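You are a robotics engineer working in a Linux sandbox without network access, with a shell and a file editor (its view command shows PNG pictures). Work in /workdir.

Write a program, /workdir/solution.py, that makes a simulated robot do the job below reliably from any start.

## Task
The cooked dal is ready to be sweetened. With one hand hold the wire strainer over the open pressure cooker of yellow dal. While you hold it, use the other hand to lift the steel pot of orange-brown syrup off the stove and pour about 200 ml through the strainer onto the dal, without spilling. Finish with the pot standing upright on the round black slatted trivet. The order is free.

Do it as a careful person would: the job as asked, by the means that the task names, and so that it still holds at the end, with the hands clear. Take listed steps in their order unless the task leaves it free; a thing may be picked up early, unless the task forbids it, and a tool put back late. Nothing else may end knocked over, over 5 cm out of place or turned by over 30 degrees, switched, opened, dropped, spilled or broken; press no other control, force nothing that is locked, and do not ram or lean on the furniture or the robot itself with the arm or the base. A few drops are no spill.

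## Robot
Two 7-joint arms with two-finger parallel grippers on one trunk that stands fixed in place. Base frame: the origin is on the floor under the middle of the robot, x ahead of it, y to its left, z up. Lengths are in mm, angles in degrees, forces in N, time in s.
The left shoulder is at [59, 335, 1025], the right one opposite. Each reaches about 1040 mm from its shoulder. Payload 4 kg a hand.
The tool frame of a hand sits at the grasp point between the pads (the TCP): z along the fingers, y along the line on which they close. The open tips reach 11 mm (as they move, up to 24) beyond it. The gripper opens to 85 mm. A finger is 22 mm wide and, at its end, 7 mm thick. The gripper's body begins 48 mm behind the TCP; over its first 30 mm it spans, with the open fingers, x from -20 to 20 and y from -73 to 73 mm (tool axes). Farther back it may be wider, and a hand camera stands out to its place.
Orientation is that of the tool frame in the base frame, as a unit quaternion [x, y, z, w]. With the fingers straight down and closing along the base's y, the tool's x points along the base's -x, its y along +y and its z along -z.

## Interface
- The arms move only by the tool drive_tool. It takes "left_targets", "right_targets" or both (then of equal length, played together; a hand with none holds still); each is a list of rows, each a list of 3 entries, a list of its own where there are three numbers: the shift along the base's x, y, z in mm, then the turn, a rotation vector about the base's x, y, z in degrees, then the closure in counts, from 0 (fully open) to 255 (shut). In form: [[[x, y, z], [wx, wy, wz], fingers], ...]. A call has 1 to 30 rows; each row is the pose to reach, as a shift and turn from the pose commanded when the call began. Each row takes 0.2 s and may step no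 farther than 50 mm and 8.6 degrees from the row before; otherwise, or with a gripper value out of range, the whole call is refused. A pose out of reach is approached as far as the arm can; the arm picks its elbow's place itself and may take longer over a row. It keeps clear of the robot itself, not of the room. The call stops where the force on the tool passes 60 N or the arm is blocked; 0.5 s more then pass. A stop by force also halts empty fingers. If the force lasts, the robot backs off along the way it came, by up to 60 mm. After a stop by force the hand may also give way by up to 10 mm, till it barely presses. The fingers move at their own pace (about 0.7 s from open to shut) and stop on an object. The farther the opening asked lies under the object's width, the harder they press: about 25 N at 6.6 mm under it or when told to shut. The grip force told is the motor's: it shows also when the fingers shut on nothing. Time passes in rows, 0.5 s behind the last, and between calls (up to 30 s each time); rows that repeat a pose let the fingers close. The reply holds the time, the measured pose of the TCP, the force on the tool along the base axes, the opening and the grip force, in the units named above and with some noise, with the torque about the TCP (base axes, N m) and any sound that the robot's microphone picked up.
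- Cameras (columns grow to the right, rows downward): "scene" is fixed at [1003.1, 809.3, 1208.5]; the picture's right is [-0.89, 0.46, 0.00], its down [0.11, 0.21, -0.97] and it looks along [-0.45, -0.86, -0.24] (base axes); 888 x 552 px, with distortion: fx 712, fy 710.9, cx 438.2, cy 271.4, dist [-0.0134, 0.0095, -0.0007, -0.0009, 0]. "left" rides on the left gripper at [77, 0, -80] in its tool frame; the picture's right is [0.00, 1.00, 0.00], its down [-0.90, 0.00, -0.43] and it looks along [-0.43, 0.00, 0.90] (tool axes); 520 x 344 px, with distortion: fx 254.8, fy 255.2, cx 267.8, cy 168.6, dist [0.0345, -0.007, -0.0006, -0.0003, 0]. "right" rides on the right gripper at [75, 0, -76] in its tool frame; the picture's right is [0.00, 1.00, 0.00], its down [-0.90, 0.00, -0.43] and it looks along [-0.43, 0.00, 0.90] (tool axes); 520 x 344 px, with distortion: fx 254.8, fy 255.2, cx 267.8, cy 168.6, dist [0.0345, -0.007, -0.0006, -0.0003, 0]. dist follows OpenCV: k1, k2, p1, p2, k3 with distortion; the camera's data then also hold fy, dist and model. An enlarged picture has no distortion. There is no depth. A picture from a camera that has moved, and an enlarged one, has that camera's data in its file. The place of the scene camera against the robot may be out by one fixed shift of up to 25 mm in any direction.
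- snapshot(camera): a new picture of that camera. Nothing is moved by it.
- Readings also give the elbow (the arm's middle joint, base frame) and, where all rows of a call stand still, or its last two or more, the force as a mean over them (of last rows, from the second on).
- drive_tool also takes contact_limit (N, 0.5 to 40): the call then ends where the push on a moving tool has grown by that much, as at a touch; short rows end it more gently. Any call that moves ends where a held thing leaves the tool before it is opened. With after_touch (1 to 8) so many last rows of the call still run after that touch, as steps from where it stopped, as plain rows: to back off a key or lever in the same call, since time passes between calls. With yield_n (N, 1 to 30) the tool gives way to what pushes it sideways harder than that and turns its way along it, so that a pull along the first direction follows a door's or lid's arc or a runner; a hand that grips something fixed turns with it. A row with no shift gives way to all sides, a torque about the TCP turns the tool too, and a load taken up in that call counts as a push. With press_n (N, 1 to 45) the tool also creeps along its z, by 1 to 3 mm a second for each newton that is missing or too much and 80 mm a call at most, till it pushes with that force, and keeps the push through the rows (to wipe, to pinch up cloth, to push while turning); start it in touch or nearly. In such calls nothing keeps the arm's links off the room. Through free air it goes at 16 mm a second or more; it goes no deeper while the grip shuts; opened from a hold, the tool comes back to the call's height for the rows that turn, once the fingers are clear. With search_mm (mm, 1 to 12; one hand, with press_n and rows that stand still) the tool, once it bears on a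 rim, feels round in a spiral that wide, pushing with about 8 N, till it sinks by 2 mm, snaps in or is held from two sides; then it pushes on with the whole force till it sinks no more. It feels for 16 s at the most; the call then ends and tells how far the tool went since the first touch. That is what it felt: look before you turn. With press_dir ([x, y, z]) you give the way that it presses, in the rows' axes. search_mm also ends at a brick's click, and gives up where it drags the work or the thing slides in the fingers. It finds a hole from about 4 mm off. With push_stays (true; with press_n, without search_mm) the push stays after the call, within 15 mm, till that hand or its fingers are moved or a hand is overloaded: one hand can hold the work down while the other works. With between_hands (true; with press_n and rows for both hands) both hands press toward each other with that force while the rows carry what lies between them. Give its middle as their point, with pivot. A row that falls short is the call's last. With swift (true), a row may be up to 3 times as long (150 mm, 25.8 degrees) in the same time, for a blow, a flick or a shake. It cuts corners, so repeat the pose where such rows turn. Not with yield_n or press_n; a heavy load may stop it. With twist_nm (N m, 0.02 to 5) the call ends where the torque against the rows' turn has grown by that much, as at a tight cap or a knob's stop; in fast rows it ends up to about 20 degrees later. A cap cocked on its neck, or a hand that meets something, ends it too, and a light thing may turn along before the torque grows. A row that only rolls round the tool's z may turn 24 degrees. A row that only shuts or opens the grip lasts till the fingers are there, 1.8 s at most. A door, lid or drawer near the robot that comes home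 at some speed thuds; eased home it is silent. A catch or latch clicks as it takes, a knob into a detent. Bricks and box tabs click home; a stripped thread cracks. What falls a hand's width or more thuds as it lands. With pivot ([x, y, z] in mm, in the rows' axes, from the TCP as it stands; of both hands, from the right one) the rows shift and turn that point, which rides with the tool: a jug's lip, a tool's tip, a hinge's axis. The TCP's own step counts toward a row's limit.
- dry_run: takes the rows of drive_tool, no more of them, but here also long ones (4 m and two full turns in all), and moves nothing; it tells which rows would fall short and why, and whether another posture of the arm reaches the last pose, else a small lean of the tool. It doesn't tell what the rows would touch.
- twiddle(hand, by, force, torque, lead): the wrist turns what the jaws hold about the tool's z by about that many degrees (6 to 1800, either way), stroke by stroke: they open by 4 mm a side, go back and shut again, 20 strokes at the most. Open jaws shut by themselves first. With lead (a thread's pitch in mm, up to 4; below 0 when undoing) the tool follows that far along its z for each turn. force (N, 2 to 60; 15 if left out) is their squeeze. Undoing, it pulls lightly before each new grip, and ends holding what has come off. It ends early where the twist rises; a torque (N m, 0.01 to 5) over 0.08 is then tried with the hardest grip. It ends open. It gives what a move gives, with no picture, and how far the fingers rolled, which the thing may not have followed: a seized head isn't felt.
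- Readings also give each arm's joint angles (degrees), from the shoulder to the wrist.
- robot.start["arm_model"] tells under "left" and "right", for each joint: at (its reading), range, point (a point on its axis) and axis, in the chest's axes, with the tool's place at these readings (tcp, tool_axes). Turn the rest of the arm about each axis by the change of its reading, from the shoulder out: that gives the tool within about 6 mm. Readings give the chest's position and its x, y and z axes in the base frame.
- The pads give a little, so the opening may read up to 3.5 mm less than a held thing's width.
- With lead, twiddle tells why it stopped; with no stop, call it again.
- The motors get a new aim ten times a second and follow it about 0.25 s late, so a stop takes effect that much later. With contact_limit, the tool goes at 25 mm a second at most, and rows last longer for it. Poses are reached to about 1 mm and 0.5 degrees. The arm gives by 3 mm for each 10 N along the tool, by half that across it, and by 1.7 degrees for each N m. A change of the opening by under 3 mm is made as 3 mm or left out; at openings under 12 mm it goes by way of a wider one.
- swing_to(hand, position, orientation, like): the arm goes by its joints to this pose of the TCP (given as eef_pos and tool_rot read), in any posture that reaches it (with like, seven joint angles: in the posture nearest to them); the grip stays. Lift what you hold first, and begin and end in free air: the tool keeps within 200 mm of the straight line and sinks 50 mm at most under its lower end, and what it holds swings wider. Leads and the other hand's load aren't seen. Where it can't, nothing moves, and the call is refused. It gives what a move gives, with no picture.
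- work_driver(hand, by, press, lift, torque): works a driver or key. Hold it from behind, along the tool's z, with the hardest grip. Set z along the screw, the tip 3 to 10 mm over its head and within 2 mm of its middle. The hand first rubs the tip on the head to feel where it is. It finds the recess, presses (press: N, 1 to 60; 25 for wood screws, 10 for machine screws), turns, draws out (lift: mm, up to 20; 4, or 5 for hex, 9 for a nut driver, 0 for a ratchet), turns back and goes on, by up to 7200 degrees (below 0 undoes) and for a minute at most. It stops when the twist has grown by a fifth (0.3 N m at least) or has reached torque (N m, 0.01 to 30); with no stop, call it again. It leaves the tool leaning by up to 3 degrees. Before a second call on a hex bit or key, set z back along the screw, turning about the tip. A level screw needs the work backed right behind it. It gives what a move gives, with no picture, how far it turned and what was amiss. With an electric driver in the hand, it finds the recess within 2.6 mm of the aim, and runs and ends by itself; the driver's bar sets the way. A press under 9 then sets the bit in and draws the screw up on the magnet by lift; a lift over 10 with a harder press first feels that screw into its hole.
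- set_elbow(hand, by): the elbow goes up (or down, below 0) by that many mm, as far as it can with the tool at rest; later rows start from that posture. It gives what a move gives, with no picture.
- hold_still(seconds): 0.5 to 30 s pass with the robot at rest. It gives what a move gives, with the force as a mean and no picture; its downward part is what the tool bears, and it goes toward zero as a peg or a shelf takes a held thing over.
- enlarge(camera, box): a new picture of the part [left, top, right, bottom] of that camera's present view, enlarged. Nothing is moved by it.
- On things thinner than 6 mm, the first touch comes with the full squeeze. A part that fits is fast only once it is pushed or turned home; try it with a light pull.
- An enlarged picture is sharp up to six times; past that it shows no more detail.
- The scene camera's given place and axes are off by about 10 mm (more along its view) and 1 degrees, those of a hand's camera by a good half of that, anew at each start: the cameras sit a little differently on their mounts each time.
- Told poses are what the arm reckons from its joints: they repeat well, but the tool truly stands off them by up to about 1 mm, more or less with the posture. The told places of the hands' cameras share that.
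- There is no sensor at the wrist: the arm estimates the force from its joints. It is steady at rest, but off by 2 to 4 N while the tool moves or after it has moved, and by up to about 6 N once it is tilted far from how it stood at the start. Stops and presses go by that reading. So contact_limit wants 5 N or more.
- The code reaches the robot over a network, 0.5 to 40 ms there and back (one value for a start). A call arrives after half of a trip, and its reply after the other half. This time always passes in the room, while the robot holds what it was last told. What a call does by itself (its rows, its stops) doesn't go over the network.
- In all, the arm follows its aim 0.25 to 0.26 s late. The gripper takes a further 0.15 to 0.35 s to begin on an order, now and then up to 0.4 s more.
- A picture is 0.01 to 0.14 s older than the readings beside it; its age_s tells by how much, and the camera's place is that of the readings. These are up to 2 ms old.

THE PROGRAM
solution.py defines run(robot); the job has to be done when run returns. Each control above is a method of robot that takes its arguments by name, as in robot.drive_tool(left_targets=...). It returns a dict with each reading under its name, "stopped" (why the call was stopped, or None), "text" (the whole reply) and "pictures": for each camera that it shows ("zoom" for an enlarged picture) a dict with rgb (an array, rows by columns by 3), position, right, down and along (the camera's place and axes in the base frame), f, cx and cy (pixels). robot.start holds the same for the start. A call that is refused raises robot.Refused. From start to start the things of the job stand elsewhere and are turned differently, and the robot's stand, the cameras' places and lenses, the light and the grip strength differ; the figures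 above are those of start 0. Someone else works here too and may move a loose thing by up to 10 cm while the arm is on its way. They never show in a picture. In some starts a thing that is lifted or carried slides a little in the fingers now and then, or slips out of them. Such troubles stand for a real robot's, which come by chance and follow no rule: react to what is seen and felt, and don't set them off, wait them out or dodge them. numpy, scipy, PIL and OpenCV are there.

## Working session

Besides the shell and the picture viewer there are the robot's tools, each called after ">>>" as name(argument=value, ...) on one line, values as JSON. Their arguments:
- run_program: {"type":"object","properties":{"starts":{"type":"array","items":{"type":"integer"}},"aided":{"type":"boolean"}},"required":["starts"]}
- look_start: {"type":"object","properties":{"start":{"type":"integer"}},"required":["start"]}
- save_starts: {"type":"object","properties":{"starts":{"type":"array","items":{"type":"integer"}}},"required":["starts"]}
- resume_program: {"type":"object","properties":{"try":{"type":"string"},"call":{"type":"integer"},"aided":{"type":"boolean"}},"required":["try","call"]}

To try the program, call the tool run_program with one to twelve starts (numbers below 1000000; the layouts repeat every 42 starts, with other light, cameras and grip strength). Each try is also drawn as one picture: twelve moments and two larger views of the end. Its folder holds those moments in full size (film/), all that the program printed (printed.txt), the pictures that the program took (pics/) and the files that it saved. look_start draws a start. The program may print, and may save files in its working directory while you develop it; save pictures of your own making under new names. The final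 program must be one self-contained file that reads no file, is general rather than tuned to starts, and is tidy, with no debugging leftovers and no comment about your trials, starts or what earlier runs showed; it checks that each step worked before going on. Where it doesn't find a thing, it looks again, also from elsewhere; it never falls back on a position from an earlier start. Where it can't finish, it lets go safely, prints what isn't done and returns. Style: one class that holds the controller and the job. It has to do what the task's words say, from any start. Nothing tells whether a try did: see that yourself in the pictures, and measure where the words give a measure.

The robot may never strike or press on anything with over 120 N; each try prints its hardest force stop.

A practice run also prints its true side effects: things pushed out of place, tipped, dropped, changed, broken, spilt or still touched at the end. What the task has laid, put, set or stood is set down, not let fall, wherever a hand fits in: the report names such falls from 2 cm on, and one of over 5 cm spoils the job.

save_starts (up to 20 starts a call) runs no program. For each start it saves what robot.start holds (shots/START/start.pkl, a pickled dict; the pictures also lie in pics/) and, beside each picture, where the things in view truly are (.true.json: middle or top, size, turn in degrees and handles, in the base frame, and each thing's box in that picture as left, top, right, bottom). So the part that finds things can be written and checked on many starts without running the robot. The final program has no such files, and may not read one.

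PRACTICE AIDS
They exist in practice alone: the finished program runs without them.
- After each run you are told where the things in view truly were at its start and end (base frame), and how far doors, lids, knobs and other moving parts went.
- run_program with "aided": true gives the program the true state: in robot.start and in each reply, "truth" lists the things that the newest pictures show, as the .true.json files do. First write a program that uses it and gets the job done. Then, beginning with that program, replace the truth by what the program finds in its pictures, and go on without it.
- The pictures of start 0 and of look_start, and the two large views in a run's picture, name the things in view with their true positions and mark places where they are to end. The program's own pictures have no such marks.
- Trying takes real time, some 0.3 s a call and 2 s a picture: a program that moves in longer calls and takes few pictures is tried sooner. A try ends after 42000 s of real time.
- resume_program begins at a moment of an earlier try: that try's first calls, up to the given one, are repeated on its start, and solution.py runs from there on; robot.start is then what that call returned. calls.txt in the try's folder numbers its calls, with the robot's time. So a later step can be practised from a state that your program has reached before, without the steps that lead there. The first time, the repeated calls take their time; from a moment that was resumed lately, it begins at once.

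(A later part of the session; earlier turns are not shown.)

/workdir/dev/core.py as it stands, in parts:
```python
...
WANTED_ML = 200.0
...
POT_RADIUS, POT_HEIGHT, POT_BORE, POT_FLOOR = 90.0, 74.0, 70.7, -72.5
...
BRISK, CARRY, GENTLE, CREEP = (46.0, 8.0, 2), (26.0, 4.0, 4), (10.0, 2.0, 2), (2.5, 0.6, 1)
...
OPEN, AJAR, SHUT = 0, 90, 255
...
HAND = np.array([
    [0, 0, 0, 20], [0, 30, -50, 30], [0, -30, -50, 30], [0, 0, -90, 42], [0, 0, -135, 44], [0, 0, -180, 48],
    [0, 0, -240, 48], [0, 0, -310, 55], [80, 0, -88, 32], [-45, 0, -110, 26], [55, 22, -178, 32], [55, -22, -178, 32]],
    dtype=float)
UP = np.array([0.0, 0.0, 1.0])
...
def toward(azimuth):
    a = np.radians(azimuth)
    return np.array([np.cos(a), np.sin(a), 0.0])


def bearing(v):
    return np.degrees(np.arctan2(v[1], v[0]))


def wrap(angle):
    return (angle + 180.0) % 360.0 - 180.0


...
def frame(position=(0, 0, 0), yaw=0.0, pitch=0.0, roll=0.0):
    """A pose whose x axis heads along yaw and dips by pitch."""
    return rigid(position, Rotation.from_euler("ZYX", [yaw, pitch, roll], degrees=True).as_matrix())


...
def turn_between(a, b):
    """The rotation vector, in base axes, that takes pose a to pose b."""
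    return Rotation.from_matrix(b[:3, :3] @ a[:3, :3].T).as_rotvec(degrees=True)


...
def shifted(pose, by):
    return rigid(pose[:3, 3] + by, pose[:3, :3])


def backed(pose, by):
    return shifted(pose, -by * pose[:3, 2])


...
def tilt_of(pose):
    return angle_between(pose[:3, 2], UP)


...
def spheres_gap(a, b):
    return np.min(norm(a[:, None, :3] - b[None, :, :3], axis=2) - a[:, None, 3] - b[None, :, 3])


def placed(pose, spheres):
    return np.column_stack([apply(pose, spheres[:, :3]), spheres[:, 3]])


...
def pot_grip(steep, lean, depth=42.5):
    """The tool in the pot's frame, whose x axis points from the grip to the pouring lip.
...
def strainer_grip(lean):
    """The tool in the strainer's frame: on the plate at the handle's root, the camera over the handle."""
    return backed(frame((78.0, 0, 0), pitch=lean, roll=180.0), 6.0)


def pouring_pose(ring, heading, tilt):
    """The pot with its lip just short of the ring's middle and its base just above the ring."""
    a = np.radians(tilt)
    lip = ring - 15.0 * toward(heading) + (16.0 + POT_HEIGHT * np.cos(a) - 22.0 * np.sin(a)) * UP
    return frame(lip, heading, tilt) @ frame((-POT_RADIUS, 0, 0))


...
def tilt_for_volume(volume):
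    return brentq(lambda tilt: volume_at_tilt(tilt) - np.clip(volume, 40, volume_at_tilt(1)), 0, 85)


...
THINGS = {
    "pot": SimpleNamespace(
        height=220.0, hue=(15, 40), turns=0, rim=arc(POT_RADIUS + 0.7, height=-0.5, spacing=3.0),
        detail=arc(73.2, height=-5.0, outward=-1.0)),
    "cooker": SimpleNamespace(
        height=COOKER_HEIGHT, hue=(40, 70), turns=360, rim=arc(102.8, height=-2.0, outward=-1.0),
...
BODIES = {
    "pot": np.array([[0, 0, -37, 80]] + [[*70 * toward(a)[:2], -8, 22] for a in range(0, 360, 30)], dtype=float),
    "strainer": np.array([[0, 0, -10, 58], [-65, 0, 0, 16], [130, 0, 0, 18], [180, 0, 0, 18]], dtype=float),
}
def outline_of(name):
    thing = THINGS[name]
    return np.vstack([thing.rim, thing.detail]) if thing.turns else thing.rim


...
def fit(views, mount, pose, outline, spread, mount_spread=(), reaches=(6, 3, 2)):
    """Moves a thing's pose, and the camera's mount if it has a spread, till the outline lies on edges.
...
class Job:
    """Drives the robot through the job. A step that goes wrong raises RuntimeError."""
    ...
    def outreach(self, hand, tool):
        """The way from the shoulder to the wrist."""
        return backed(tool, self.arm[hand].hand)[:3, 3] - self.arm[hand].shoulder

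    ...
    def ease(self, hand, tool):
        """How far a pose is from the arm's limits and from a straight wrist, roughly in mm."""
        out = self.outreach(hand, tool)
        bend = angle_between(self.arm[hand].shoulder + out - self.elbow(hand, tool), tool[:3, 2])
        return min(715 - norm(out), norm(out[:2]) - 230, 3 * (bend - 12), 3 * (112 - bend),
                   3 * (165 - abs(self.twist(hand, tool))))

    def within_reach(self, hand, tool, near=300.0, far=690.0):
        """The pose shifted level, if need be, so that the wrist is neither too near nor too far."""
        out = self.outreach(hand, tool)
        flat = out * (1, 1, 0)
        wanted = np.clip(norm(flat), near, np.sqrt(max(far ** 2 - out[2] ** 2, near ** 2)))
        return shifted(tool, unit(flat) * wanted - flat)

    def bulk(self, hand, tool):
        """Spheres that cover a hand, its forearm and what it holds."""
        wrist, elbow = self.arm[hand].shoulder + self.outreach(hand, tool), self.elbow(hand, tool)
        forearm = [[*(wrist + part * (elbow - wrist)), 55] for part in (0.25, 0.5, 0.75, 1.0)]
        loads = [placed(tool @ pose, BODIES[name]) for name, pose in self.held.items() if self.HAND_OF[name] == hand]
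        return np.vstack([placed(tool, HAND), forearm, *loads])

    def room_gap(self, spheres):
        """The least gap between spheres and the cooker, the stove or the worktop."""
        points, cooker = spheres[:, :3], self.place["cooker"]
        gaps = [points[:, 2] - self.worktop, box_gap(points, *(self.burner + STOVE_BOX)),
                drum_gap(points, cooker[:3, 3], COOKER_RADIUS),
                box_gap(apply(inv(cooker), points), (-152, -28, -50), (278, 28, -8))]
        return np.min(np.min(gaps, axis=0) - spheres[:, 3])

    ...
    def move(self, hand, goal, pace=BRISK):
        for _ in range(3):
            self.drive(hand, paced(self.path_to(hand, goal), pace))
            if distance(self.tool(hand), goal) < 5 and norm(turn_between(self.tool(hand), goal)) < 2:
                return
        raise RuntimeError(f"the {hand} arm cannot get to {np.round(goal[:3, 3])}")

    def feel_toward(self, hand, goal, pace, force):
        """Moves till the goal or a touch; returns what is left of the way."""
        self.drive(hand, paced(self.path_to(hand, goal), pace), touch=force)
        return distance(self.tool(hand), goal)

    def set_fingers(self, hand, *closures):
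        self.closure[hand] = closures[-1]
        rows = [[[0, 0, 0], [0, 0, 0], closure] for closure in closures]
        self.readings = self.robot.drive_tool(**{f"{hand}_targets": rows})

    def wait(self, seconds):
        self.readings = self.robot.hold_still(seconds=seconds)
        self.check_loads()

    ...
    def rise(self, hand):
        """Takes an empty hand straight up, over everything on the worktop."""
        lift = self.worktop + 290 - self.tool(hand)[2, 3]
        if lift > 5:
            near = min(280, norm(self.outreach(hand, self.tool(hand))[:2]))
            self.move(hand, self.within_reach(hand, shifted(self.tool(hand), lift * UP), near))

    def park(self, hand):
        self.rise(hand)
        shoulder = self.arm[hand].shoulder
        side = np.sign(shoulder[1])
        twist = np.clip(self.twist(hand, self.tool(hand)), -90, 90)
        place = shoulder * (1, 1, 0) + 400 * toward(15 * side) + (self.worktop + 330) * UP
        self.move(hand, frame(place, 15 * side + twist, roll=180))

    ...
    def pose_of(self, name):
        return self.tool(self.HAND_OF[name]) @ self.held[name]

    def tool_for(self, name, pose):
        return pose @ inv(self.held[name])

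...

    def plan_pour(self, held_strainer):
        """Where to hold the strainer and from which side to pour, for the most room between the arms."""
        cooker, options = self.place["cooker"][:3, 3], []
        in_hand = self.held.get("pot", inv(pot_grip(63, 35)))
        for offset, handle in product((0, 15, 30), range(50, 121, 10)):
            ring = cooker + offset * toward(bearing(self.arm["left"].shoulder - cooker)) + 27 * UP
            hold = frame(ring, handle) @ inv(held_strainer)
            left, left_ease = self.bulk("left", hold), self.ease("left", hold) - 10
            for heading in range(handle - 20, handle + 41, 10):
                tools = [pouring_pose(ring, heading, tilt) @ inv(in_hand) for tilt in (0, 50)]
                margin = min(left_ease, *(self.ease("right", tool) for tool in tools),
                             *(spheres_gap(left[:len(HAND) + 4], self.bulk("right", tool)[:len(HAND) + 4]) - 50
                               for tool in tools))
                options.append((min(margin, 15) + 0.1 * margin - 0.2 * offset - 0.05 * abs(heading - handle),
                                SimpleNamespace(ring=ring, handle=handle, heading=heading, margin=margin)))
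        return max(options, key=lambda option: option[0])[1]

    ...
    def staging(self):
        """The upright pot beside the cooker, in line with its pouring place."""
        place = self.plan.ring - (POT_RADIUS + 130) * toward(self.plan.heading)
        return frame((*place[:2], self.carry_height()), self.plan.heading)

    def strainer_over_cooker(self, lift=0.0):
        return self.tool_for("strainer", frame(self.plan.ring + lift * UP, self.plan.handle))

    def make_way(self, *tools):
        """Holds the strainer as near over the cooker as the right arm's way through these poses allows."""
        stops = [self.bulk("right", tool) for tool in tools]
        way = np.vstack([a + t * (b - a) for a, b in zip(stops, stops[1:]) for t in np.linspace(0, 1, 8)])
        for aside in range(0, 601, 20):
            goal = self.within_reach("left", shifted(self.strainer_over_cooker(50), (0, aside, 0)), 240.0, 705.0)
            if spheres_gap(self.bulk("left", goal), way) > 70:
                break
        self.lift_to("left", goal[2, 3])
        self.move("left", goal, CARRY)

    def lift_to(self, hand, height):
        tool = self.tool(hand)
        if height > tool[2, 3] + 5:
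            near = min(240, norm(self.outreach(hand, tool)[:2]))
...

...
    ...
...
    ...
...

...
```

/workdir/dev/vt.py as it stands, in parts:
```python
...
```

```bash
            self.move(hand, self.within_reach(hand, shifted(tool, (height - tool[2, 3]) * UP), near, 715.0), CARRY)

    def grip_for_pot(self):
        """The firmest grip on the standing pot that the arm can reach and lift."""
        centre = self.place["pot"][:3, 3]
        outward = bearing(centre - self.arm["right"].shoulder)
        for steep, lean in ((64, 35), (63, 35), (62, 35), (62, 38), (61, 38), (60, 40)):
            grip = pot_grip(steep, lean)
            heading = outward - bearing(-backed(grip, self.arm["right"].hand)[:3, 3])
            tool = frame(centre, heading) @ grip
            if norm(self.outreach("right", tool)) < 708:
                break
        return tool, grip

    def grip_for_strainer(self):
        """The grip with the most lean that keeps the hand clear: lean gives reach and room at the cooker."""
        def margin(lean):
            tool = self.place["strainer"] @ strainer_grip(lean)
            return min(self.room_gap(placed(tool, HAND[1:])), norm(self.outreach("left", tool)[:2]) - 220)

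        grip = strainer_grip(max((25, 20, 15, 10, 5, 0), key=lambda lean: min(margin(lean), 20)))
        return self.place["strainer"] @ grip, grip

    def spot_on_trivet(self):
        """The pot's pose on the trivet: its flange clear of the stove, the hand clear of everything."""
        centre = self.place["trivet"][:3, 3] + POT_HEIGHT * UP
        flange = arc(POT_RADIUS, spacing=8.0)[:, :4] * (1, 1, 1, 0)
        spots = [centre + offset * toward(a) for offset in (0, 4, 8, 12, 16, 20) for a in range(0, 360, 30)]
        spot = max(spots, key=lambda s: min(self.room_gap(placed(frame(s), flange)), 7) - 0.1 * norm(s - centre))

        def margin(heading):
            tool = self.tool_for("pot", frame(spot, heading))
            gap = self.room_gap(placed(tool, HAND))
            return min(gap, self.ease("right", tool), self.ease("right", shifted(tool, 160 * UP)) + 40, 45)

        return frame(spot, max(range(-30, 181, 5), key=lambda h: margin(h) - 0.02 * abs(h - 80)))

    # The steps of the job

    def survey(self):
        self.park("left")
        self.search("right", "cooker", "pot")
        sights = [(-25, 48, 290, 60, -12), (25, 45, 290, 60, 12), (0, 58, 280, -10, 0), (-10, 45, 290, -80, 0)]
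        views = self.calibrate("right", "pot", sights, 125)
        self.burner = self.place["pot"][:3, 3]
        self.full_ml = self.measure_syrup(views)
        if self.full_ml is None:
            raise RuntimeError("cannot see how full the pot is")
        self.find("right", "cooker")
        self.park("right")
        self.search("left", "strainer", "trivet")
        sights = [(0, 85, 300, -10, 0), (60, 62, 300, 20, 0), (-60, 62, 300, -20, 0), (0, 80, 320, 100, 0)]
        self.calibrate("left", "strainer", sights, 190)
        self.strainer_home = self.place["strainer"]
        self.worktop = self.place["strainer"][2, 3] - STRAINER_HEIGHT

    def reach_for(self, name, grip_for, stand_off):
        """Brings the open fingers round a thing, looking again on the way; tells whether they got there."""
        hand = self.HAND_OF[name]
        near = min(230, norm(self.outreach(hand, grip_for()[0])[:2]) - 30)
        ready = self.within_reach(hand, backed(grip_for()[0], stand_off), near, 715.0)
        self.closure[hand] = AJAR
        self.rise(hand)
        self.move(hand, self.within_reach(hand, shifted(ready, max(self.worktop + 240 - ready[2, 3], 0) * UP), near, 715.0))
        self.move(hand, ready, CARRY)
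        if not self.stands_still(self.look(hand), hand, name):
            return False
        goal = grip_for()[0]
        self.move(hand, backed(goal, 45), GENTLE)
        for _ in range(2):
            if self.feel_toward(hand, goal, GENTLE, 9) < 2.5 and self.stands_still(self.look(hand), hand, name):
                return True
        self.move(hand, ready, GENTLE)
        return False

    def take(self, name, grip_for, stand_off):
        hand = self.HAND_OF[name]
        for _ in range(ATTEMPTS):
            if self.reach_for(name, grip_for, stand_off):
                self.set_fingers(hand, 150, 185, SHUT, SHUT)
                if self.has_hold(hand):
                    self.held[name] = inv(grip_for()[1])
                    return
                self.let_go(hand)
            self.rise(hand)
            self.set_fingers(hand, OPEN)
            self.find(hand, name)
        raise RuntimeError(f"cannot get hold of the {name}")

    def let_go(self, hand):
        self.set_fingers(hand, 185, 150, AJAR, AJAR)
        near = min(230, norm(self.outreach(hand, self.tool(hand))[:2]) - 30)
        self.move(hand, self.within_reach(hand, backed(self.tool(hand), 65), near, 720.0), GENTLE)

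    def take_strainer(self):
        self.take("strainer", self.grip_for_strainer, 70)
        self.move("left", shifted(self.tool("left"), 20 * UP), GENTLE)
        self.check_seat("strainer")

    def take_pot(self):
        self.plan = self.plan_pour(self.held["strainer"])
        tool, grip = self.grip_for_pot()
        self.make_way(self.tool("right"), backed(tool, 65), tool, self.staging() @ grip)
        self.take("pot", self.grip_for_pot, 65)
        inward = toward(bearing(-self.outreach("right", self.tool("right"))))
        self.drive("right", paced([shifted(self.tool("right"), by) for by in (0 * UP, 16 * UP, 30 * UP + 14 * inward)],
                                  (5.0, 1.0, 2)))
        self.check_seat("pot")

    def line_up(self):
        """Brings the strainer into the cooker's mouth and the pot's lip over the strainer."""
        for _ in range(ATTEMPTS):
            self.plan = self.plan_pour(self.held["strainer"])
            staging = self.tool_for("pot", self.staging())
            self.make_way(self.tool("right"), staging)
            self.move("right", staging, CARRY)
            self.move("left", self.within_reach("left", self.strainer_over_cooker(50), 230.0, 715.0), CARRY)
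            if self.stands_still(self.check_seat("strainer"), "left", "cooker"):
                self.move("left", self.strainer_over_cooker(), GENTLE)
                return
            self.move("left", self.within_reach("left", self.strainer_over_cooker(220)), CARRY)
            pose = detect(self.look("left"), self.mount["left"], "cooker", self.place["cooker"][:3, 3], 200)
            if pose is not None:
                self.place["cooker"] = pose
        raise RuntimeError("cannot get the strainer over the cooker")

    def tilt_pot(self, start, end, pace):
        tilts = np.linspace(start, end, int(abs(end - start) / 2) + 2)[1:]
        path = [self.tool_for("pot", pouring_pose(self.plan.ring, self.plan.heading, tilt)) for tilt in tilts]
        self.drive("right", paced([self.tool("right")] + path, pace))

    def pour(self):
        self.check_seat("pot")
        self.move("right", self.tool_for("pot", pouring_pose(self.plan.ring, self.plan.heading, 0)), CARRY)
        onset = tilt_for_volume(self.full_ml - self.poured_ml) - 4
        final = tilt_for_volume(self.full_ml - WANTED_ML)
        self.tilt_pot(0, onset, GENTLE)
        self.tilt_pot(onset, final, POURING)
        self.wait(3)
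        self.tilt_pot(final, 0, GENTLE)
        self.poured_ml = self.full_ml - self.measure_syrup([self.check_seat("pot")])
E
cat > dev/vt.py <<'E'
import pickle,time
exec(open('/workdir/dev/core.py').read())
np.set_printoptions(precision=1,suppress=True,linewidth=200)
def truth_pose(T,name):
    key={'pot':'steel pot','cooker':'pressure cooker','strainer':'wire strainer','trivet':'trivet'}[name]
    t=[t for t in T if t['name']==key]
    if not t: return None
    t=t[0]; c=np.array(t['centre'])-{'cooker':64,'strainer':58}.get(name,0)*toward(t['yaw']); c[2]=t['foot_top_z'][1]
    return frame(c,t['yaw'])
def nominal(e):
    c=e['pic']; return np.linalg.inv(e['tool'])@rigid(c['position'],np.column_stack([c['right'],c['down'],c['along']]))
def logs(s):
    L=pickle.load(open(f'/workdir/runs/010_start{s}/log.pkl','rb')); T=sum([e['truth'] for e in L],[])
    return {e['hand'][0]+e['tag']:e for e in L},T
SS=(0,3,8,12,21,31,33,35)
def offline(s):
    import json,glob
    st=pickle.load(open(f'/workdir/shots/{s}/start.pkl','rb')); T=sum([json.load(open(f))['things'] for f in glob.glob(f'/workdir/shots/{s}/pics/*.true.json')],[])
    j=Job(SimpleNamespace(start=st)); j.place={n:truth_pose(T,n) for n in THINGS}; j.burner=j.place['pot'][:3,3]; return j
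E
cat > dev/p1.py <<'E'
exec(open('/workdir/dev/vt.py').read())
for s in range(40):
    j=offline(s); t0=time.time()
    tool,g=j.grip_for_strainer(); lean=angle_between(tool[:3,2],-UP); o=f'{s:2d} str lean {lean:.0f} gap {j.room_gap(placed(tool,HAND[1:])):.0f} tw {j.twist("left",tool):.0f} d {norm(j.outreach("left",tool)[:2]):.0f}'
    j.held['strainer']=inv(g); p=j.plan=j.plan_pour(j.held['strainer']); o+=f' | off {norm(p.ring[:2]-j.place["cooker"][:2,3]):.0f} h {p.handle} psi {p.heading} m {p.margin:.0f}'
    tool,g=j.grip_for_pot(); o+=f' | pot r {norm(j.outreach("right",tool)):.0f} tw {j.twist("right",tool):.0f} z {g[:3,2].round(2).tolist()}'
    j.held['pot']=inv(g); st=j.tool_for('pot',j.staging()); o+=f' stage ease {j.ease("right",st):.0f}'
    sp=j.spot_on_trivet(); t=j.tool_for('pot',sp); o+=f' | tri off {norm(sp[:2,3]-j.place["trivet"][:2,3]):.0f} h {bearing(sp[:3,0]):.0f} gap {j.room_gap(placed(t,HAND)):.0f} ease {j.ease("right",t):.0f} r {norm(j.outreach("right",t)):.0f}'
    print(o,f'{time.time()-t0:.1f}s')
E
python3 dev/p1.py
```

```text
 0 str lean 25 gap 68 tw -69 d 485 | off 0 h 100 psi 100 m 58 | pot r 708 tw -57 z [0.38, -0.57, -0.72] stage ease 121 | tri off 20 h 50 gap 47 ease 99 r 616 0.1s
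 1 str lean 25 gap 68 tw 78 d 450 | off 0 h 100 psi 100 m 82 | pot r 698 tw -55 z [0.36, -0.57, -0.74] stage ease 146 | tri off 0 h 75 gap 57 ease 60 r 629 0.1s
 2 str lean 0 gap 13 tw -56 d 486 | off 0 h 100 psi 140 m 8 | pot r 651 tw -55 z [0.36, -0.57, -0.74] stage ease -41 | tri off 0 h 75 gap 57 ease 47 r 581 0.1s
 3 str lean 25 gap 68 tw 8 d 572 | off 0 h 100 psi 100 m 22 | pot r 595 tw -55 z [0.36, -0.57, -0.74] stage ease 81 | tri off 16 h 65 gap 57 ease 46 r 436 0.1s
 4 str lean 25 gap 68 tw 6 d 648 | off 0 h 90 psi 90 m 82 | pot r 638 tw -55 z [0.36, -0.57, -0.74] stage ease 135 | tri off 12 h 30 gap 47 ease 123 r 560 0.1s
 5 str lean 0 gap 13 tw -51 d 515 | off 0 h 110 psi 140 m 6 | pot r 637 tw -55 z [0.36, -0.57, -0.74] stage ease -58 | tri off 0 h 75 gap 57 ease 46 r 586 0.1s
 6 str lean 20 gap 21 tw 24 d 644 | off 0 h 100 psi 100 m 72 | pot r 671 tw -55 z [0.36, -0.57, -0.74] stage ease 130 | tri off 0 h 80 gap 57 ease 71 r 600 0.1s
 7 str lean 25 gap 33 tw -48 d 536 | off 0 h 100 psi 100 m 82 | pot r 671 tw -55 z [0.36, -0.57, -0.74] stage ease 145 | tri off 16 h 65 gap 50 ease 51 r 506 0.1s
 8 str lean 25 gap 68 tw 78 d 436 | off 15 h 110 psi 110 m 18 | pot r 679 tw -55 z [0.36, -0.57, -0.74] stage ease 1 | tri off 0 h 80 gap 57 ease 46 r 627 0.1s
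 9 str lean 0 gap 13 tw -56 d 483 | off 0 h 100 psi 140 m 8 | pot r 651 tw -55 z [0.36, -0.57, -0.74] stage ease -41 | tri off 0 h 80 gap 57 ease 64 r 582 0.1s
10 str lean 5 gap 23 tw 15 d 533 | off 0 h 100 psi 110 m 25 | pot r 629 tw -55 z [0.36, -0.57, -0.74] stage ease 113 | tri off 0 h 80 gap 57 ease 76 r 609 0.1s
11 str lean 25 gap 68 tw 76 d 408 | off 0 h 100 psi 100 m 82 | pot r 651 tw -55 z [0.36, -0.57, -0.74] stage ease 145 | tri off 0 h 75 gap 57 ease 53 r 595 0.1s
12 str lean 25 gap 68 tw 85 d 360 | off 0 h 100 psi 100 m 69 | pot r 628 tw -55 z [0.36, -0.57, -0.74] stage ease 126 | tri off 20 h 70 gap 57 ease 51 r 505 0.1s
13 str lean 25 gap 56 tw -52 d 581 | off 0 h 90 psi 90 m 71 | pot r 698 tw -55 z [0.36, -0.57, -0.74] stage ease 149 | tri off 0 h 80 gap 57 ease 53 r 662 0.1s
14 str lean 0 gap 13 tw -58 d 418 | off 0 h 110 psi 150 m 8 | pot r 629 tw -55 z [0.36, -0.57, -0.74] stage ease -36 | tri off 0 h 80 gap 57 ease 53 r 604 0.1s
15 str lean 0 gap 13 tw -57 d 413 | off 0 h 110 psi 150 m 8 | pot r 628 tw -55 z [0.36, -0.57, -0.74] stage ease -35 | tri off 4 h 40 gap 52 ease 111 r 604 0.1s
16 str lean 25 gap 68 tw 76 d 450 | off 0 h 100 psi 100 m 82 | pot r 695 tw -55 z [0.36, -0.57, -0.74] stage ease 139 | tri off 0 h 35 gap 51 ease 81 r 634 0.1s
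17 str lean 25 gap 68 tw 84 d 402 | off 0 h 90 psi 90 m 81 | pot r 654 tw -55 z [0.36, -0.57, -0.74] stage ease 142 | tri off 0 h 80 gap 57 ease 46 r 611 0.1s
18 str lean 25 gap 54 tw -45 d 571 | off 0 h 100 psi 100 m 53 | pot r 652 tw -55 z [0.36, -0.57, -0.74] stage ease 120 | tri off 0 h 75 gap 57 ease 50 r 588 0.1s
19 str lean 0 gap 13 tw -51 d 516 | off 0 h 110 psi 140 m 6 | pot r 637 tw -55 z [0.36, -0.57, -0.74] stage ease -59 | tri off 0 h 65 gap 57 ease 61 r 549 0.1s
20 str lean 25 gap 68 tw 76 d 384 | off 30 h 100 psi 100 m 9 | pot r 640 tw -55 z [0.36, -0.57, -0.74] stage ease 66 | tri off 0 h 60 gap 57 ease 50 r 316 0.1s
21 str lean 25 gap 68 tw 6 d 639 | off 0 h 100 psi 100 m 82 | pot r 670 tw -55 z [0.36, -0.57, -0.74] stage ease 130 | tri off 0 h 60 gap 49 ease 85 r 486 0.1s
22 str lean 25 gap 36 tw 21 d 652 | off 0 h 100 psi 100 m 82 | pot r 651 tw -55 z [0.36, -0.57, -0.74] stage ease 145 | tri off 0 h 75 gap 57 ease 54 r 590 0.1s
23 str lean 0 gap 13 tw -56 d 481 | off 0 h 100 psi 140 m 8 | pot r 652 tw -55 z [0.36, -0.57, -0.74] stage ease -41 | tri off 0 h 80 gap 57 ease 48 r 604 0.1s
24 str lean 0 gap 13 tw -57 d 415 | off 0 h 110 psi 150 m 8 | pot r 628 tw -55 z [0.36, -0.57, -0.74] stage ease -35 | tri off 8 h 30 gap 49 ease 94 r 621 0.1s
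25 str lean 0 gap 13 tw -56 d 485 | off 0 h 100 psi 140 m 8 | pot r 651 tw -55 z [0.36, -0.57, -0.74] stage ease -41 | tri off 0 h 80 gap 57 ease 52 r 663 0.1s
26 str lean 0 gap 13 tw -56 d 482 | off 0 h 100 psi 140 m 8 | pot r 653 tw -55 z [0.36, -0.57, -0.74] stage ease -42 | tri off 0 h 80 gap 57 ease 58 r 592 0.1s
27 str lean 0 gap 13 tw -64 d 496 | off 0 h 100 psi 140 m 8 | pot r 700 tw -55 z [0.37, -0.62, -0.7] stage ease -68 | tri off 20 h 45 gap 46 ease 82 r 633 0.1s
28 str lean 0 gap 13 tw -59 d 524 | off 0 h 110 psi 140 m 6 | pot r 699 tw -55 z [0.36, -0.57, -0.74] stage ease -90 | tri off 0 h 70 gap 57 ease 51 r 588 0.1s
29 str lean 25 gap 68 tw 94 d 410 | off 0 h 90 psi 90 m 82 | pot r 635 tw -55 z [0.36, -0.57, -0.74] stage ease 136 | tri off 8 h 20 gap 49 ease 91 r 588 0.1s
30 str lean 15 gap 25 tw -49 d 536 | off 0 h 90 psi 130 m 61 | pot r 651 tw -55 z [0.36, -0.57, -0.74] stage ease 37 | tri off 0 h 75 gap 57 ease 59 r 609 0.1s
31 str lean 25 gap 32 tw -58 d 655 | off 0 h 100 psi 100 m 82 | pot r 672 tw -55 z [0.36, -0.57, -0.74] stage ease 143 | tri off 0 h 80 gap 57 ease 70 r 645 0.1s
32 str lean 25 gap 68 tw -41 d 537 | off 0 h 90 psi 100 m 59 | pot r 608 tw -55 z [0.36, -0.57, -0.74] stage ease 116 | tri off 0 h 70 gap 57 ease 50 r 520 0.1s
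33 str lean 25 gap 68 tw -158 d 352 | off 0 h 100 psi 100 m 69 | pot r 634 tw -55 z [0.36, -0.57, -0.74] stage ease 136 | tri off 0 h 80 gap 57 ease 49 r 573 0.1s
34 str lean 25 gap 68 tw 168 d 378 | off 0 h 100 psi 100 m 36 | pot r 652 tw -55 z [0.36, -0.57, -0.74] stage ease 101 | tri off 0 h 80 gap 57 ease 48 r 612 0.1s
35 str lean 0 gap 21 tw 26 d 573 | off 0 h 100 psi 140 m 8 | pot r 670 tw -55 z [0.36, -0.57, -0.74] stage ease -50 | tri off 0 h 80 gap 57 ease 57 r 658 0.1s
36 str lean 25 gap 68 tw 72 d 429 | off 0 h 100 psi 100 m 52 | pot r 637 tw -55 z [0.36, -0.57, -0.74] stage ease 112 | tri off 0 h 65 gap 57 ease 60 r 540 0.1s
37 str lean 25 gap 68 tw 98 d 356 | off 0 h 100 psi 110 m 56 | pot r 590 tw -55 z [0.36, -0.57, -0.74] stage ease 117 | tri off 0 h 75 gap 57 ease 52 r 555 0.1s
38 str lean 0 gap 13 tw -64 d 499 | off 0 h 100 psi 140 m 8 | pot r 702 tw -55 z [0.37, -0.62, -0.7] stage ease -71 | tri off 12 h 35 gap 54 ease 51 r 664 0.1s
39 str lean 25 gap 68 tw -51 d 571 | off 0 h 100 psi 100 m 49 | pot r 708 tw -57 z [0.38, -0.57, -0.72] stage ease 109 | tri off 0 h 90 gap 57 ease 27 r 688 0.1s
```

```bash
cd /workdir; cat > dev/p2.py <<'E'
exec(open('/workdir/dev/vt.py').read())
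for s in (2,14,28):
    j=offline(s); c=j.place['cooker'][:3,3]; g=strainer_grip(0); pg=pot_grip(64,35)
    for off in (0,25):
      for h in (60,80,100,120):
        ring=c+27*UP+off*toward(bearing(j.arm['left'].shoulder-c)); hold=frame(ring,h)@g; L=j.bulk('left',hold); o=f'{s} off{off} h{h} ease {j.ease("left",hold):.0f} r {norm(j.outreach("left",hold)):.0f}:'
        for psi in (80,100,120):
            r=[]
            for tilt in (30,43):
                R=j.bulk('right',pouring_pose(ring,psi,tilt)@pg); D=norm(L[:,None,:3]-R[None,:,:3],axis=2)-L[:,None,3]-R[None,:,3]; r.append(f'{D.min():.0f}{tuple(int(x) for x in np.unravel_index(D.argmin(),D.shape))}')
            j.plan=SimpleNamespace(ring=ring,heading=psi)
            o+=f' psi{psi} '+' '.join(r)+f' st{j.ease("right",j.staging()@pg):.0f};'
        print(o)
E
python3 dev/p2.py
```

```text
2 off0 h60 ease 0 r 715: psi80 123(9, 2) 79(7, 11) st76; psi100 120(9, 2) 81(7, 11) st145; psi120 114(9, 2) 76(7, 8) st74;
2 off0 h80 ease 24 r 691: psi80 123(9, 2) 72(7, 11) st76; psi100 123(9, 2) 79(7, 11) st145; psi120 120(9, 2) 81(7, 11) st74;
2 off0 h100 ease 44 r 671: psi80 118(7, 11) 61(7, 11) st76; psi100 123(9, 2) 72(7, 11) st145; psi120 123(9, 2) 79(7, 11) st74;
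2 off0 h120 ease 7 r 659: psi80 103(7, 11) 44(7, 11) st76; psi100 118(7, 11) 61(7, 11) st145; psi120 123(9, 2) 72(7, 11) st74;
2 off25 h60 ease 24 r 691: psi80 123(9, 2) 79(7, 11) st51; psi100 120(9, 2) 81(7, 11) st140; psi120 114(9, 2) 76(7, 8) st95;
2 off25 h80 ease 48 r 667: psi80 123(9, 2) 72(7, 11) st51; psi100 123(9, 2) 79(7, 11) st140; psi120 120(9, 2) 81(7, 11) st95;
2 off25 h100 ease 67 r 648: psi80 118(7, 11) 61(7, 11) st51; psi100 123(9, 2) 72(7, 11) st140; psi120 123(9, 2) 79(7, 11) st95;
2 off25 h120 ease 7 r 636: psi80 103(7, 11) 44(7, 11) st51; psi100 118(7, 11) 61(7, 11) st140; psi120 123(9, 2) 72(7, 11) st95;
14 off0 h60 ease 65 r 650: psi80 123(9, 2) 79(7, 11) st7; psi100 120(9, 2) 81(7, 11) st132; psi120 114(9, 2) 76(7, 8) st121;
14 off0 h80 ease 89 r 626: psi80 123(9, 2) 72(7, 11) st7; psi100 123(9, 2) 79(7, 11) st132; psi120 120(9, 2) 81(7, 11) st121;
14 off0 h100 ease 76 r 606: psi80 118(7, 11) 61(7, 11) st7; psi100 123(9, 2) 72(7, 11) st132; psi120 123(9, 2) 79(7, 11) st121;
14 off0 h120 ease 9 r 594: psi80 103(7, 11) 44(7, 11) st7; psi100 118(7, 11) 61(7, 11) st132; psi120 123(9, 2) 72(7, 11) st121;
14 off25 h60 ease 88 r 627: psi80 123(9, 2) 79(7, 11) st-18; psi100 120(9, 2) 81(7, 11) st127; psi120 114(9, 2) 76(7, 8) st128;
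14 off25 h80 ease 112 r 603: psi80 123(9, 2) 72(7, 11) st-18; psi100 123(9, 2) 79(7, 11) st127; psi120 120(9, 2) 81(7, 11) st128;
14 off25 h100 ease 77 r 583: psi80 118(7, 11) 61(7, 11) st-18; psi100 123(9, 2) 72(7, 11) st127; psi120 123(9, 2) 79(7, 11) st128;
14 off25 h120 ease 9 r 571: psi80 103(7, 11) 44(7, 11) st-18; psi100 118(7, 11) 61(7, 11) st127; psi120 123(9, 2) 72(7, 11) st128;
28 off0 h60 ease -34 r 749: psi80 123(9, 2) 79(7, 11) st91; psi100 120(9, 2) 81(7, 11) st146; psi120 114(9, 2) 76(7, 8) st28;
28 off0 h80 ease -9 r 724: psi80 123(9, 2) 72(7, 11) st91; psi100 123(9, 2) 79(7, 11) st146; psi120 120(9, 2) 81(7, 11) st28;
28 off0 h100 ease 11 r 704: psi80 118(7, 11) 61(7, 11) st91; psi100 123(9, 2) 72(7, 11) st146; psi120 123(9, 2) 79(7, 11) st28;
28 off0 h120 ease 15 r 691: psi80 103(7, 11) 44(7, 11) st91; psi100 118(7, 11) 61(7, 11) st146; psi120 123(9, 2) 72(7, 11) st28;
28 off25 h60 ease -10 r 725: psi80 123(9, 2) 79(7, 11) st88; psi100 120(9, 2) 81(7, 11) st140; psi120 114(9, 2) 76(7, 8) st50;
28 off25 h80 ease 14 r 701: psi80 123(9, 2) 72(7, 11) st88; psi100 123(9, 2) 79(7, 11) st140; psi120 120(9, 2) 81(7, 11) st50;
28 off25 h100 ease 35 r 680: psi80 118(7, 11) 61(7, 11) st88; psi100 123(9, 2) 72(7, 11) st140; psi120 123(9, 2) 79(7, 11) st50;
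28 off25 h120 ease 16 r 667: psi80 103(7, 11) 44(7, 11) st88; psi100 118(7, 11) 61(7, 11) st140; psi120 123(9, 2) 72(7, 11) st50;
```

```bash
cd /workdir; python3 - <<'E'
s=open('dev/core.py').read()
a=s.index('    def plan_pour('); b=s.index('    def strainer_over_cooker(')
s=s[:a]+'''    def plan_pour(self):
        """Where to hold the strainer and from which side to pour, with both arms at ease and apart."""
        cooker, options = self.place["cooker"][:3, 3], []
        grip = inv(self.held["pot"]) if "pot" in self.held else self.grip_for_pot()[1]
        steepest = tilt_for_volume(self.full_ml - WANTED_ML) + 3
        for offset, handle, heading in product((0, 15, 30), range(60, 121, 10), range(70, 131, 10)):
            ring = cooker + offset * toward(bearing(self.arm["left"].shoulder - cooker)) + 27 * UP
            staging = frame((*(ring - (POT_RADIUS + 130) * toward(heading))[:2], self.burner[2] + 28), heading)
            left = self.tool_for("strainer", frame(ring, handle))
            rights = [pot @ grip for pot in (staging, *(pouring_pose(ring, heading, t) for t in (0, steepest)))]
            gap = spheres_gap(self.limb("left", left), self.limb("right", rights[-1]))
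            margin = min(self.ease("left", left), gap - 40, *(self.ease("right", right) for right in rights))
            score = min(margin, 25) + 0.1 * margin - 0.2 * offset - 0.05 * abs(heading - handle)
            options.append((score, SimpleNamespace(ring=ring, handle=handle, heading=heading, staging=staging)))
        self.plan = max(options, key=lambda option: option[0])[1]

'''+s[b:]
a=s.index('    def bulk('); b=s.index('    def room_gap(')
s=s[:a]+'''    def limb(self, hand, tool):
        """Spheres that cover a hand and its forearm."""
        wrist, elbow = self.arm[hand].shoulder + self.outreach(hand, tool), self.elbow(hand, tool)
        return np.vstack([placed(tool, HAND), *([*(wrist + t * (elbow - wrist)), 55] for t in (0.25, 0.5, 0.75, 1))])

'''+s[b:]
a=s.index('    def make_way('); b=s.index('    def lift_to(')
s=s[:a]+'''    def make_way(self, grip, *tools):
        """Holds the strainer as near over the cooker as the way of the right arm and the pot allows."""
        stops = [np.vstack([self.limb("right", tool), placed(tool @ inv(grip), BODIES["pot"])]) for tool in tools]
        way = np.vstack([a + t * (b - a) for a, b in zip(stops, stops[1:]) for t in np.linspace(0, 1, 8)])
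        for aside in range(0, 601, 20):
            goal = self.within_reach("left", shifted(self.strainer_over_cooker(50), (0, aside, 0)), 240.0, 705.0)
            strainer = placed(goal @ self.held["strainer"], BODIES["strainer"])
            if spheres_gap(self.limb("left", goal), way) > 70 and spheres_gap(strainer, way) > 25:
                break
        self.lift_to("left", goal[2, 3])
        self.move("left", goal, CARRY)

'''+s[b:]
s=s.replace('''        self.plan = self.plan_pour(self.held["strainer"])
        tool, grip = self.grip_for_pot()
        self.make_way(self.tool("right"), backed(tool, 65), tool, self.staging() @ grip)
''','''        self.plan_pour()
        tool, grip = self.grip_for_pot()
        self.make_way(grip, backed(tool, 65), tool, self.plan.staging @ grip)
''')
s=s.replace('''            self.plan = self.plan_pour(self.held["strainer"])
            staging = self.tool_for("pot", self.staging())
            self.make_way(self.tool("right"), staging)
''','''            self.plan_pour()
            staging = self.tool_for("pot", self.plan.staging)
            self.make_way(inv(self.held["pot"]), self.tool("right"), staging)
''')
s=s.replace('flange)), 7)','flange)), 8)')
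s+='''
    def return_strainer(self):
        """Lets the strainer drip off and sets it down where it was."""
        self.wait(3)
        self.check_seat("strainer")
        home = self.tool_for("strainer", self.strainer_home)
        height = self.place["cooker"][2, 3] + 85
        self.lift_to("left", height)
        self.move("left", self.within_reach("left", shifted(home, (height - home[2, 3]) * UP), 220.0, 715.0), CARRY)
        self.check_seat("strainer")
        home = self.tool_for("strainer", self.strainer_home)
        self.move("left", shifted(home, 12 * UP), GENTLE)
        self.feel_toward("left", home, CREEP, 6)
        self.place["strainer"] = self.pose_of("strainer")
        del self.held["strainer"]
        self.let_go("left")
        self.rise("left")
        self.set_fingers("left", OPEN)

    def set_pot_down(self):
        self.find("left", "trivet")
        self.park("left")
        self.check_seat("pot")
        spot = self.spot_on_trivet()
        above = shifted(spot, (self.plan.staging[2, 3] - spot[2, 3]) * UP)
        self.move("right", self.within_reach("right", self.tool_for("pot", above), 230.0, 715.0), CARRY)
        self.move("right", self.tool_for("pot", shifted(spot, 100 * UP)), CARRY)
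        self.check_seat("pot")
        self.move("right", self.tool_for("pot", shifted(spot, 14 * UP)), GENTLE)
        self.feel_toward("right", self.tool_for("pot", shifted(spot, -8 * UP)), CREEP, 7)
        self.place["pot"] = self.pose_of("pot")
        del self.held["pot"]
        self.let_go("right")
        self.rise("right")
        self.set_fingers("right", OPEN)
        self.park("right")
'''
open('dev/core.py','w').write(s)
E
cat > dev/hooks.py <<'E'

# ---------------- dev hooks (not part of the final program)
import pickle, time, base64, zlib, traceback
np.set_printoptions(precision=1, suppress=True, linewidth=200)
KEY={'pot':'steel pot','cooker':'pressure cooker','strainer':'wire strainer','trivet':'trivet'}
class Stop(BaseException): pass
class Proxy:
    def __init__(s, robot, start, n=0, limit=3600):
        s.r=robot; s.start=start; s.Refused=robot.Refused; s.n=n; s.t0=time.time(); s.limit=limit; s.truth={}; s.last=None; s.trace=open('trace.txt','w')
        for t in start.get('truth') or []: s.truth[t['name']]=t
    def __getattr__(s,name):
        f=getattr(s.r,name)
        def call(**k):
            if time.time()-s.t0>s.limit: raise Stop('watchdog')
            t=time.time(); r=f(**k); s.n+=1; s.last=r
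            for x in r.get('truth') or []: s.truth[x['name']]=x
            h='left' if 'left_targets' in k or k.get('camera')=='left' or k.get('hand')=='left' else 'right'
            st=[x.name for x in traceback.extract_stack()[:-1] if x.name not in('run','<module>')][-5:]
            s.trace.write(f"{s.n} {name[:5]} {h[0]} {'>'.join(st)} n{len(k.get(h+'_targets',[]))} t{r.get('clock',0):.1f} real{time.time()-t:.1f} p{np.array(r.get(h+'_eef_pos',[0]))} q{np.round(r.get(h+'_joint angles',[0])).astype(int)} w{r.get(h+'_gripper_width')} g{r.get(h+'_grasp_force')} F{np.array(r.get(h+'_force',[0]))} {r.get('stopped') or ''}\n"); s.trace.flush()
            return r
        return call
class Dev(Job):
    def true(s,name):
        t=s.robot.truth.get(KEY[name])
        if not t: return None
        c=np.array(t['centre'])-{'cooker':64,'strainer':58}.get(name,0)*toward(t['yaw']); c[2]=t['foot_top_z'][1]
        return frame(c,t['yaw']),t['tilt']
    def report(s,tag,*names):
        o=f'[{s.robot.n} t{s.readings["clock"]:.0f} r{time.time()-s.robot.t0:.0f}] {tag}'
        for n in names:
            p=s.pose_of(n) if n in s.held else s.place.get(n); t=s.true(n)
            if p is None: continue
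            o+=f' | {n[:4]} '+(f'{p[:3,3]} yaw {bearing(p[:3,0]):.0f} tilt {tilt_of(p):.1f}' if t is None else f'err {p[:3,3]-t[0][:3,3]} yaw {wrap(bearing(p[:3,0])-bearing(t[0][:3,0])) if THINGS[n].turns==360 else 0:.0f} tilt {tilt_of(p):.1f}/{t[1]}')
        print(o,flush=True)
    def look(s,hand,*a):
        v=Job.look(s,hand,*a); st=[x.name for x in traceback.extract_stack()[:-1]][-2:]
        pickle.dump(dict(pic=list(s.robot.last['pictures'].values())[0],tool=v.tool,hand=hand,mount=s.mount[hand],truth=list(s.robot.truth.values()),place=s.place,held=s.held,where=st,width=s.readings[hand+'_gripper_width']),open(f'v{s.robot.n:03d}_{hand[0]}_{st[-1]}.pkl','wb'))
        return v
    def stands_still(s,view,hand,name):
        sh=fit([view], s.mount[hand], s.place[name], outline_of(name), (6,6,1,0,0,2 if THINGS[name].turns else 0), reaches=(9,5,3,2))[2]
        r=Job.stands_still(s,view,hand,name); s.report(f'still {r} share {sh:.2f}',name); return r
    def check_seat(s,name):
        old=s.held[name]; v=Job.check_seat(s,name); d=inv(old)@s.held[name]
        s.report(f'seat moved {d[:3,3]} {turn_between(np.eye(4),d)} w {s.readings[s.HAND_OF[name]+"_gripper_width"]}',name); return v
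    def calibrate(s,hand,name,*a):
        m=s.mount[hand]; v=Job.calibrate(s,hand,name,*a); d=inv(m)@s.mount[hand]; s.report(f'cal {d[:3,3]} {turn_between(np.eye(4),d)}',name); return v
    def find(s,hand,name): Job.find(s,hand,name); s.report('find',name)
    def measure_syrup(s,v):
        r=Job.measure_syrup(s,v); print('   syrup',r and round(r)); return r
    def mark(s,tag):
        d={k:v for k,v in s.__dict__.items() if k!='robot'}; d['readings']={k:v for k,v in s.readings.items() if k!='pictures'}
        st=dict(s.robot.start); st['pictures']={k:{**p,'rgb':p['rgb']*0} for k,p in st['pictures'].items()}
        pickle.dump((d,st,s.robot.n),open(f'mark_{tag}.pkl','wb')); s.report('MARK '+tag)
def make(robot,limit=3600):
    if 'STATE' in globals():
        d,st,n=pickle.loads(zlib.decompress(base64.b64decode(STATE))); j=Dev.__new__(Dev); j.__dict__.update(d); j.robot=Proxy(robot,st,n,limit); return j
    return Dev(Proxy(robot,robot.start,0,limit))
def steps(j,*names):
    try:
        for n in names:
            (getattr(j,n) if isinstance(n,str) else (lambda:n(j)))(); j.mark(n if isinstance(n,str) else n.__name__)
    except (Exception,Stop): print(traceback.format_exc()[-900:]); j.mark('fail')
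E
cat > dev/mk.py <<'E'
# usage: mk.py main.py [mark.pkl]
import sys,base64,zlib,pickle
s=open('/workdir/dev/core.py').read()+open('/workdir/dev/hooks.py').read()
if len(sys.argv)>2:
    b=open(sys.argv[2],'rb').read(); s+=f'STATE={base64.b64encode(zlib.compress(b))!r}\n'; print('resume at call',pickle.loads(b)[2])
open('/workdir/solution.py','w').write(s+open(sys.argv[1]).read()); compile(open('/workdir/solution.py').read(),'s','exec')
E
cat > dev/r1.py <<'E'
def run(robot):
    j=make(robot,1500); steps(j,'survey','take_strainer')
E
python3 dev/mk.py dev/r1.py
```

```text
(no output)
```

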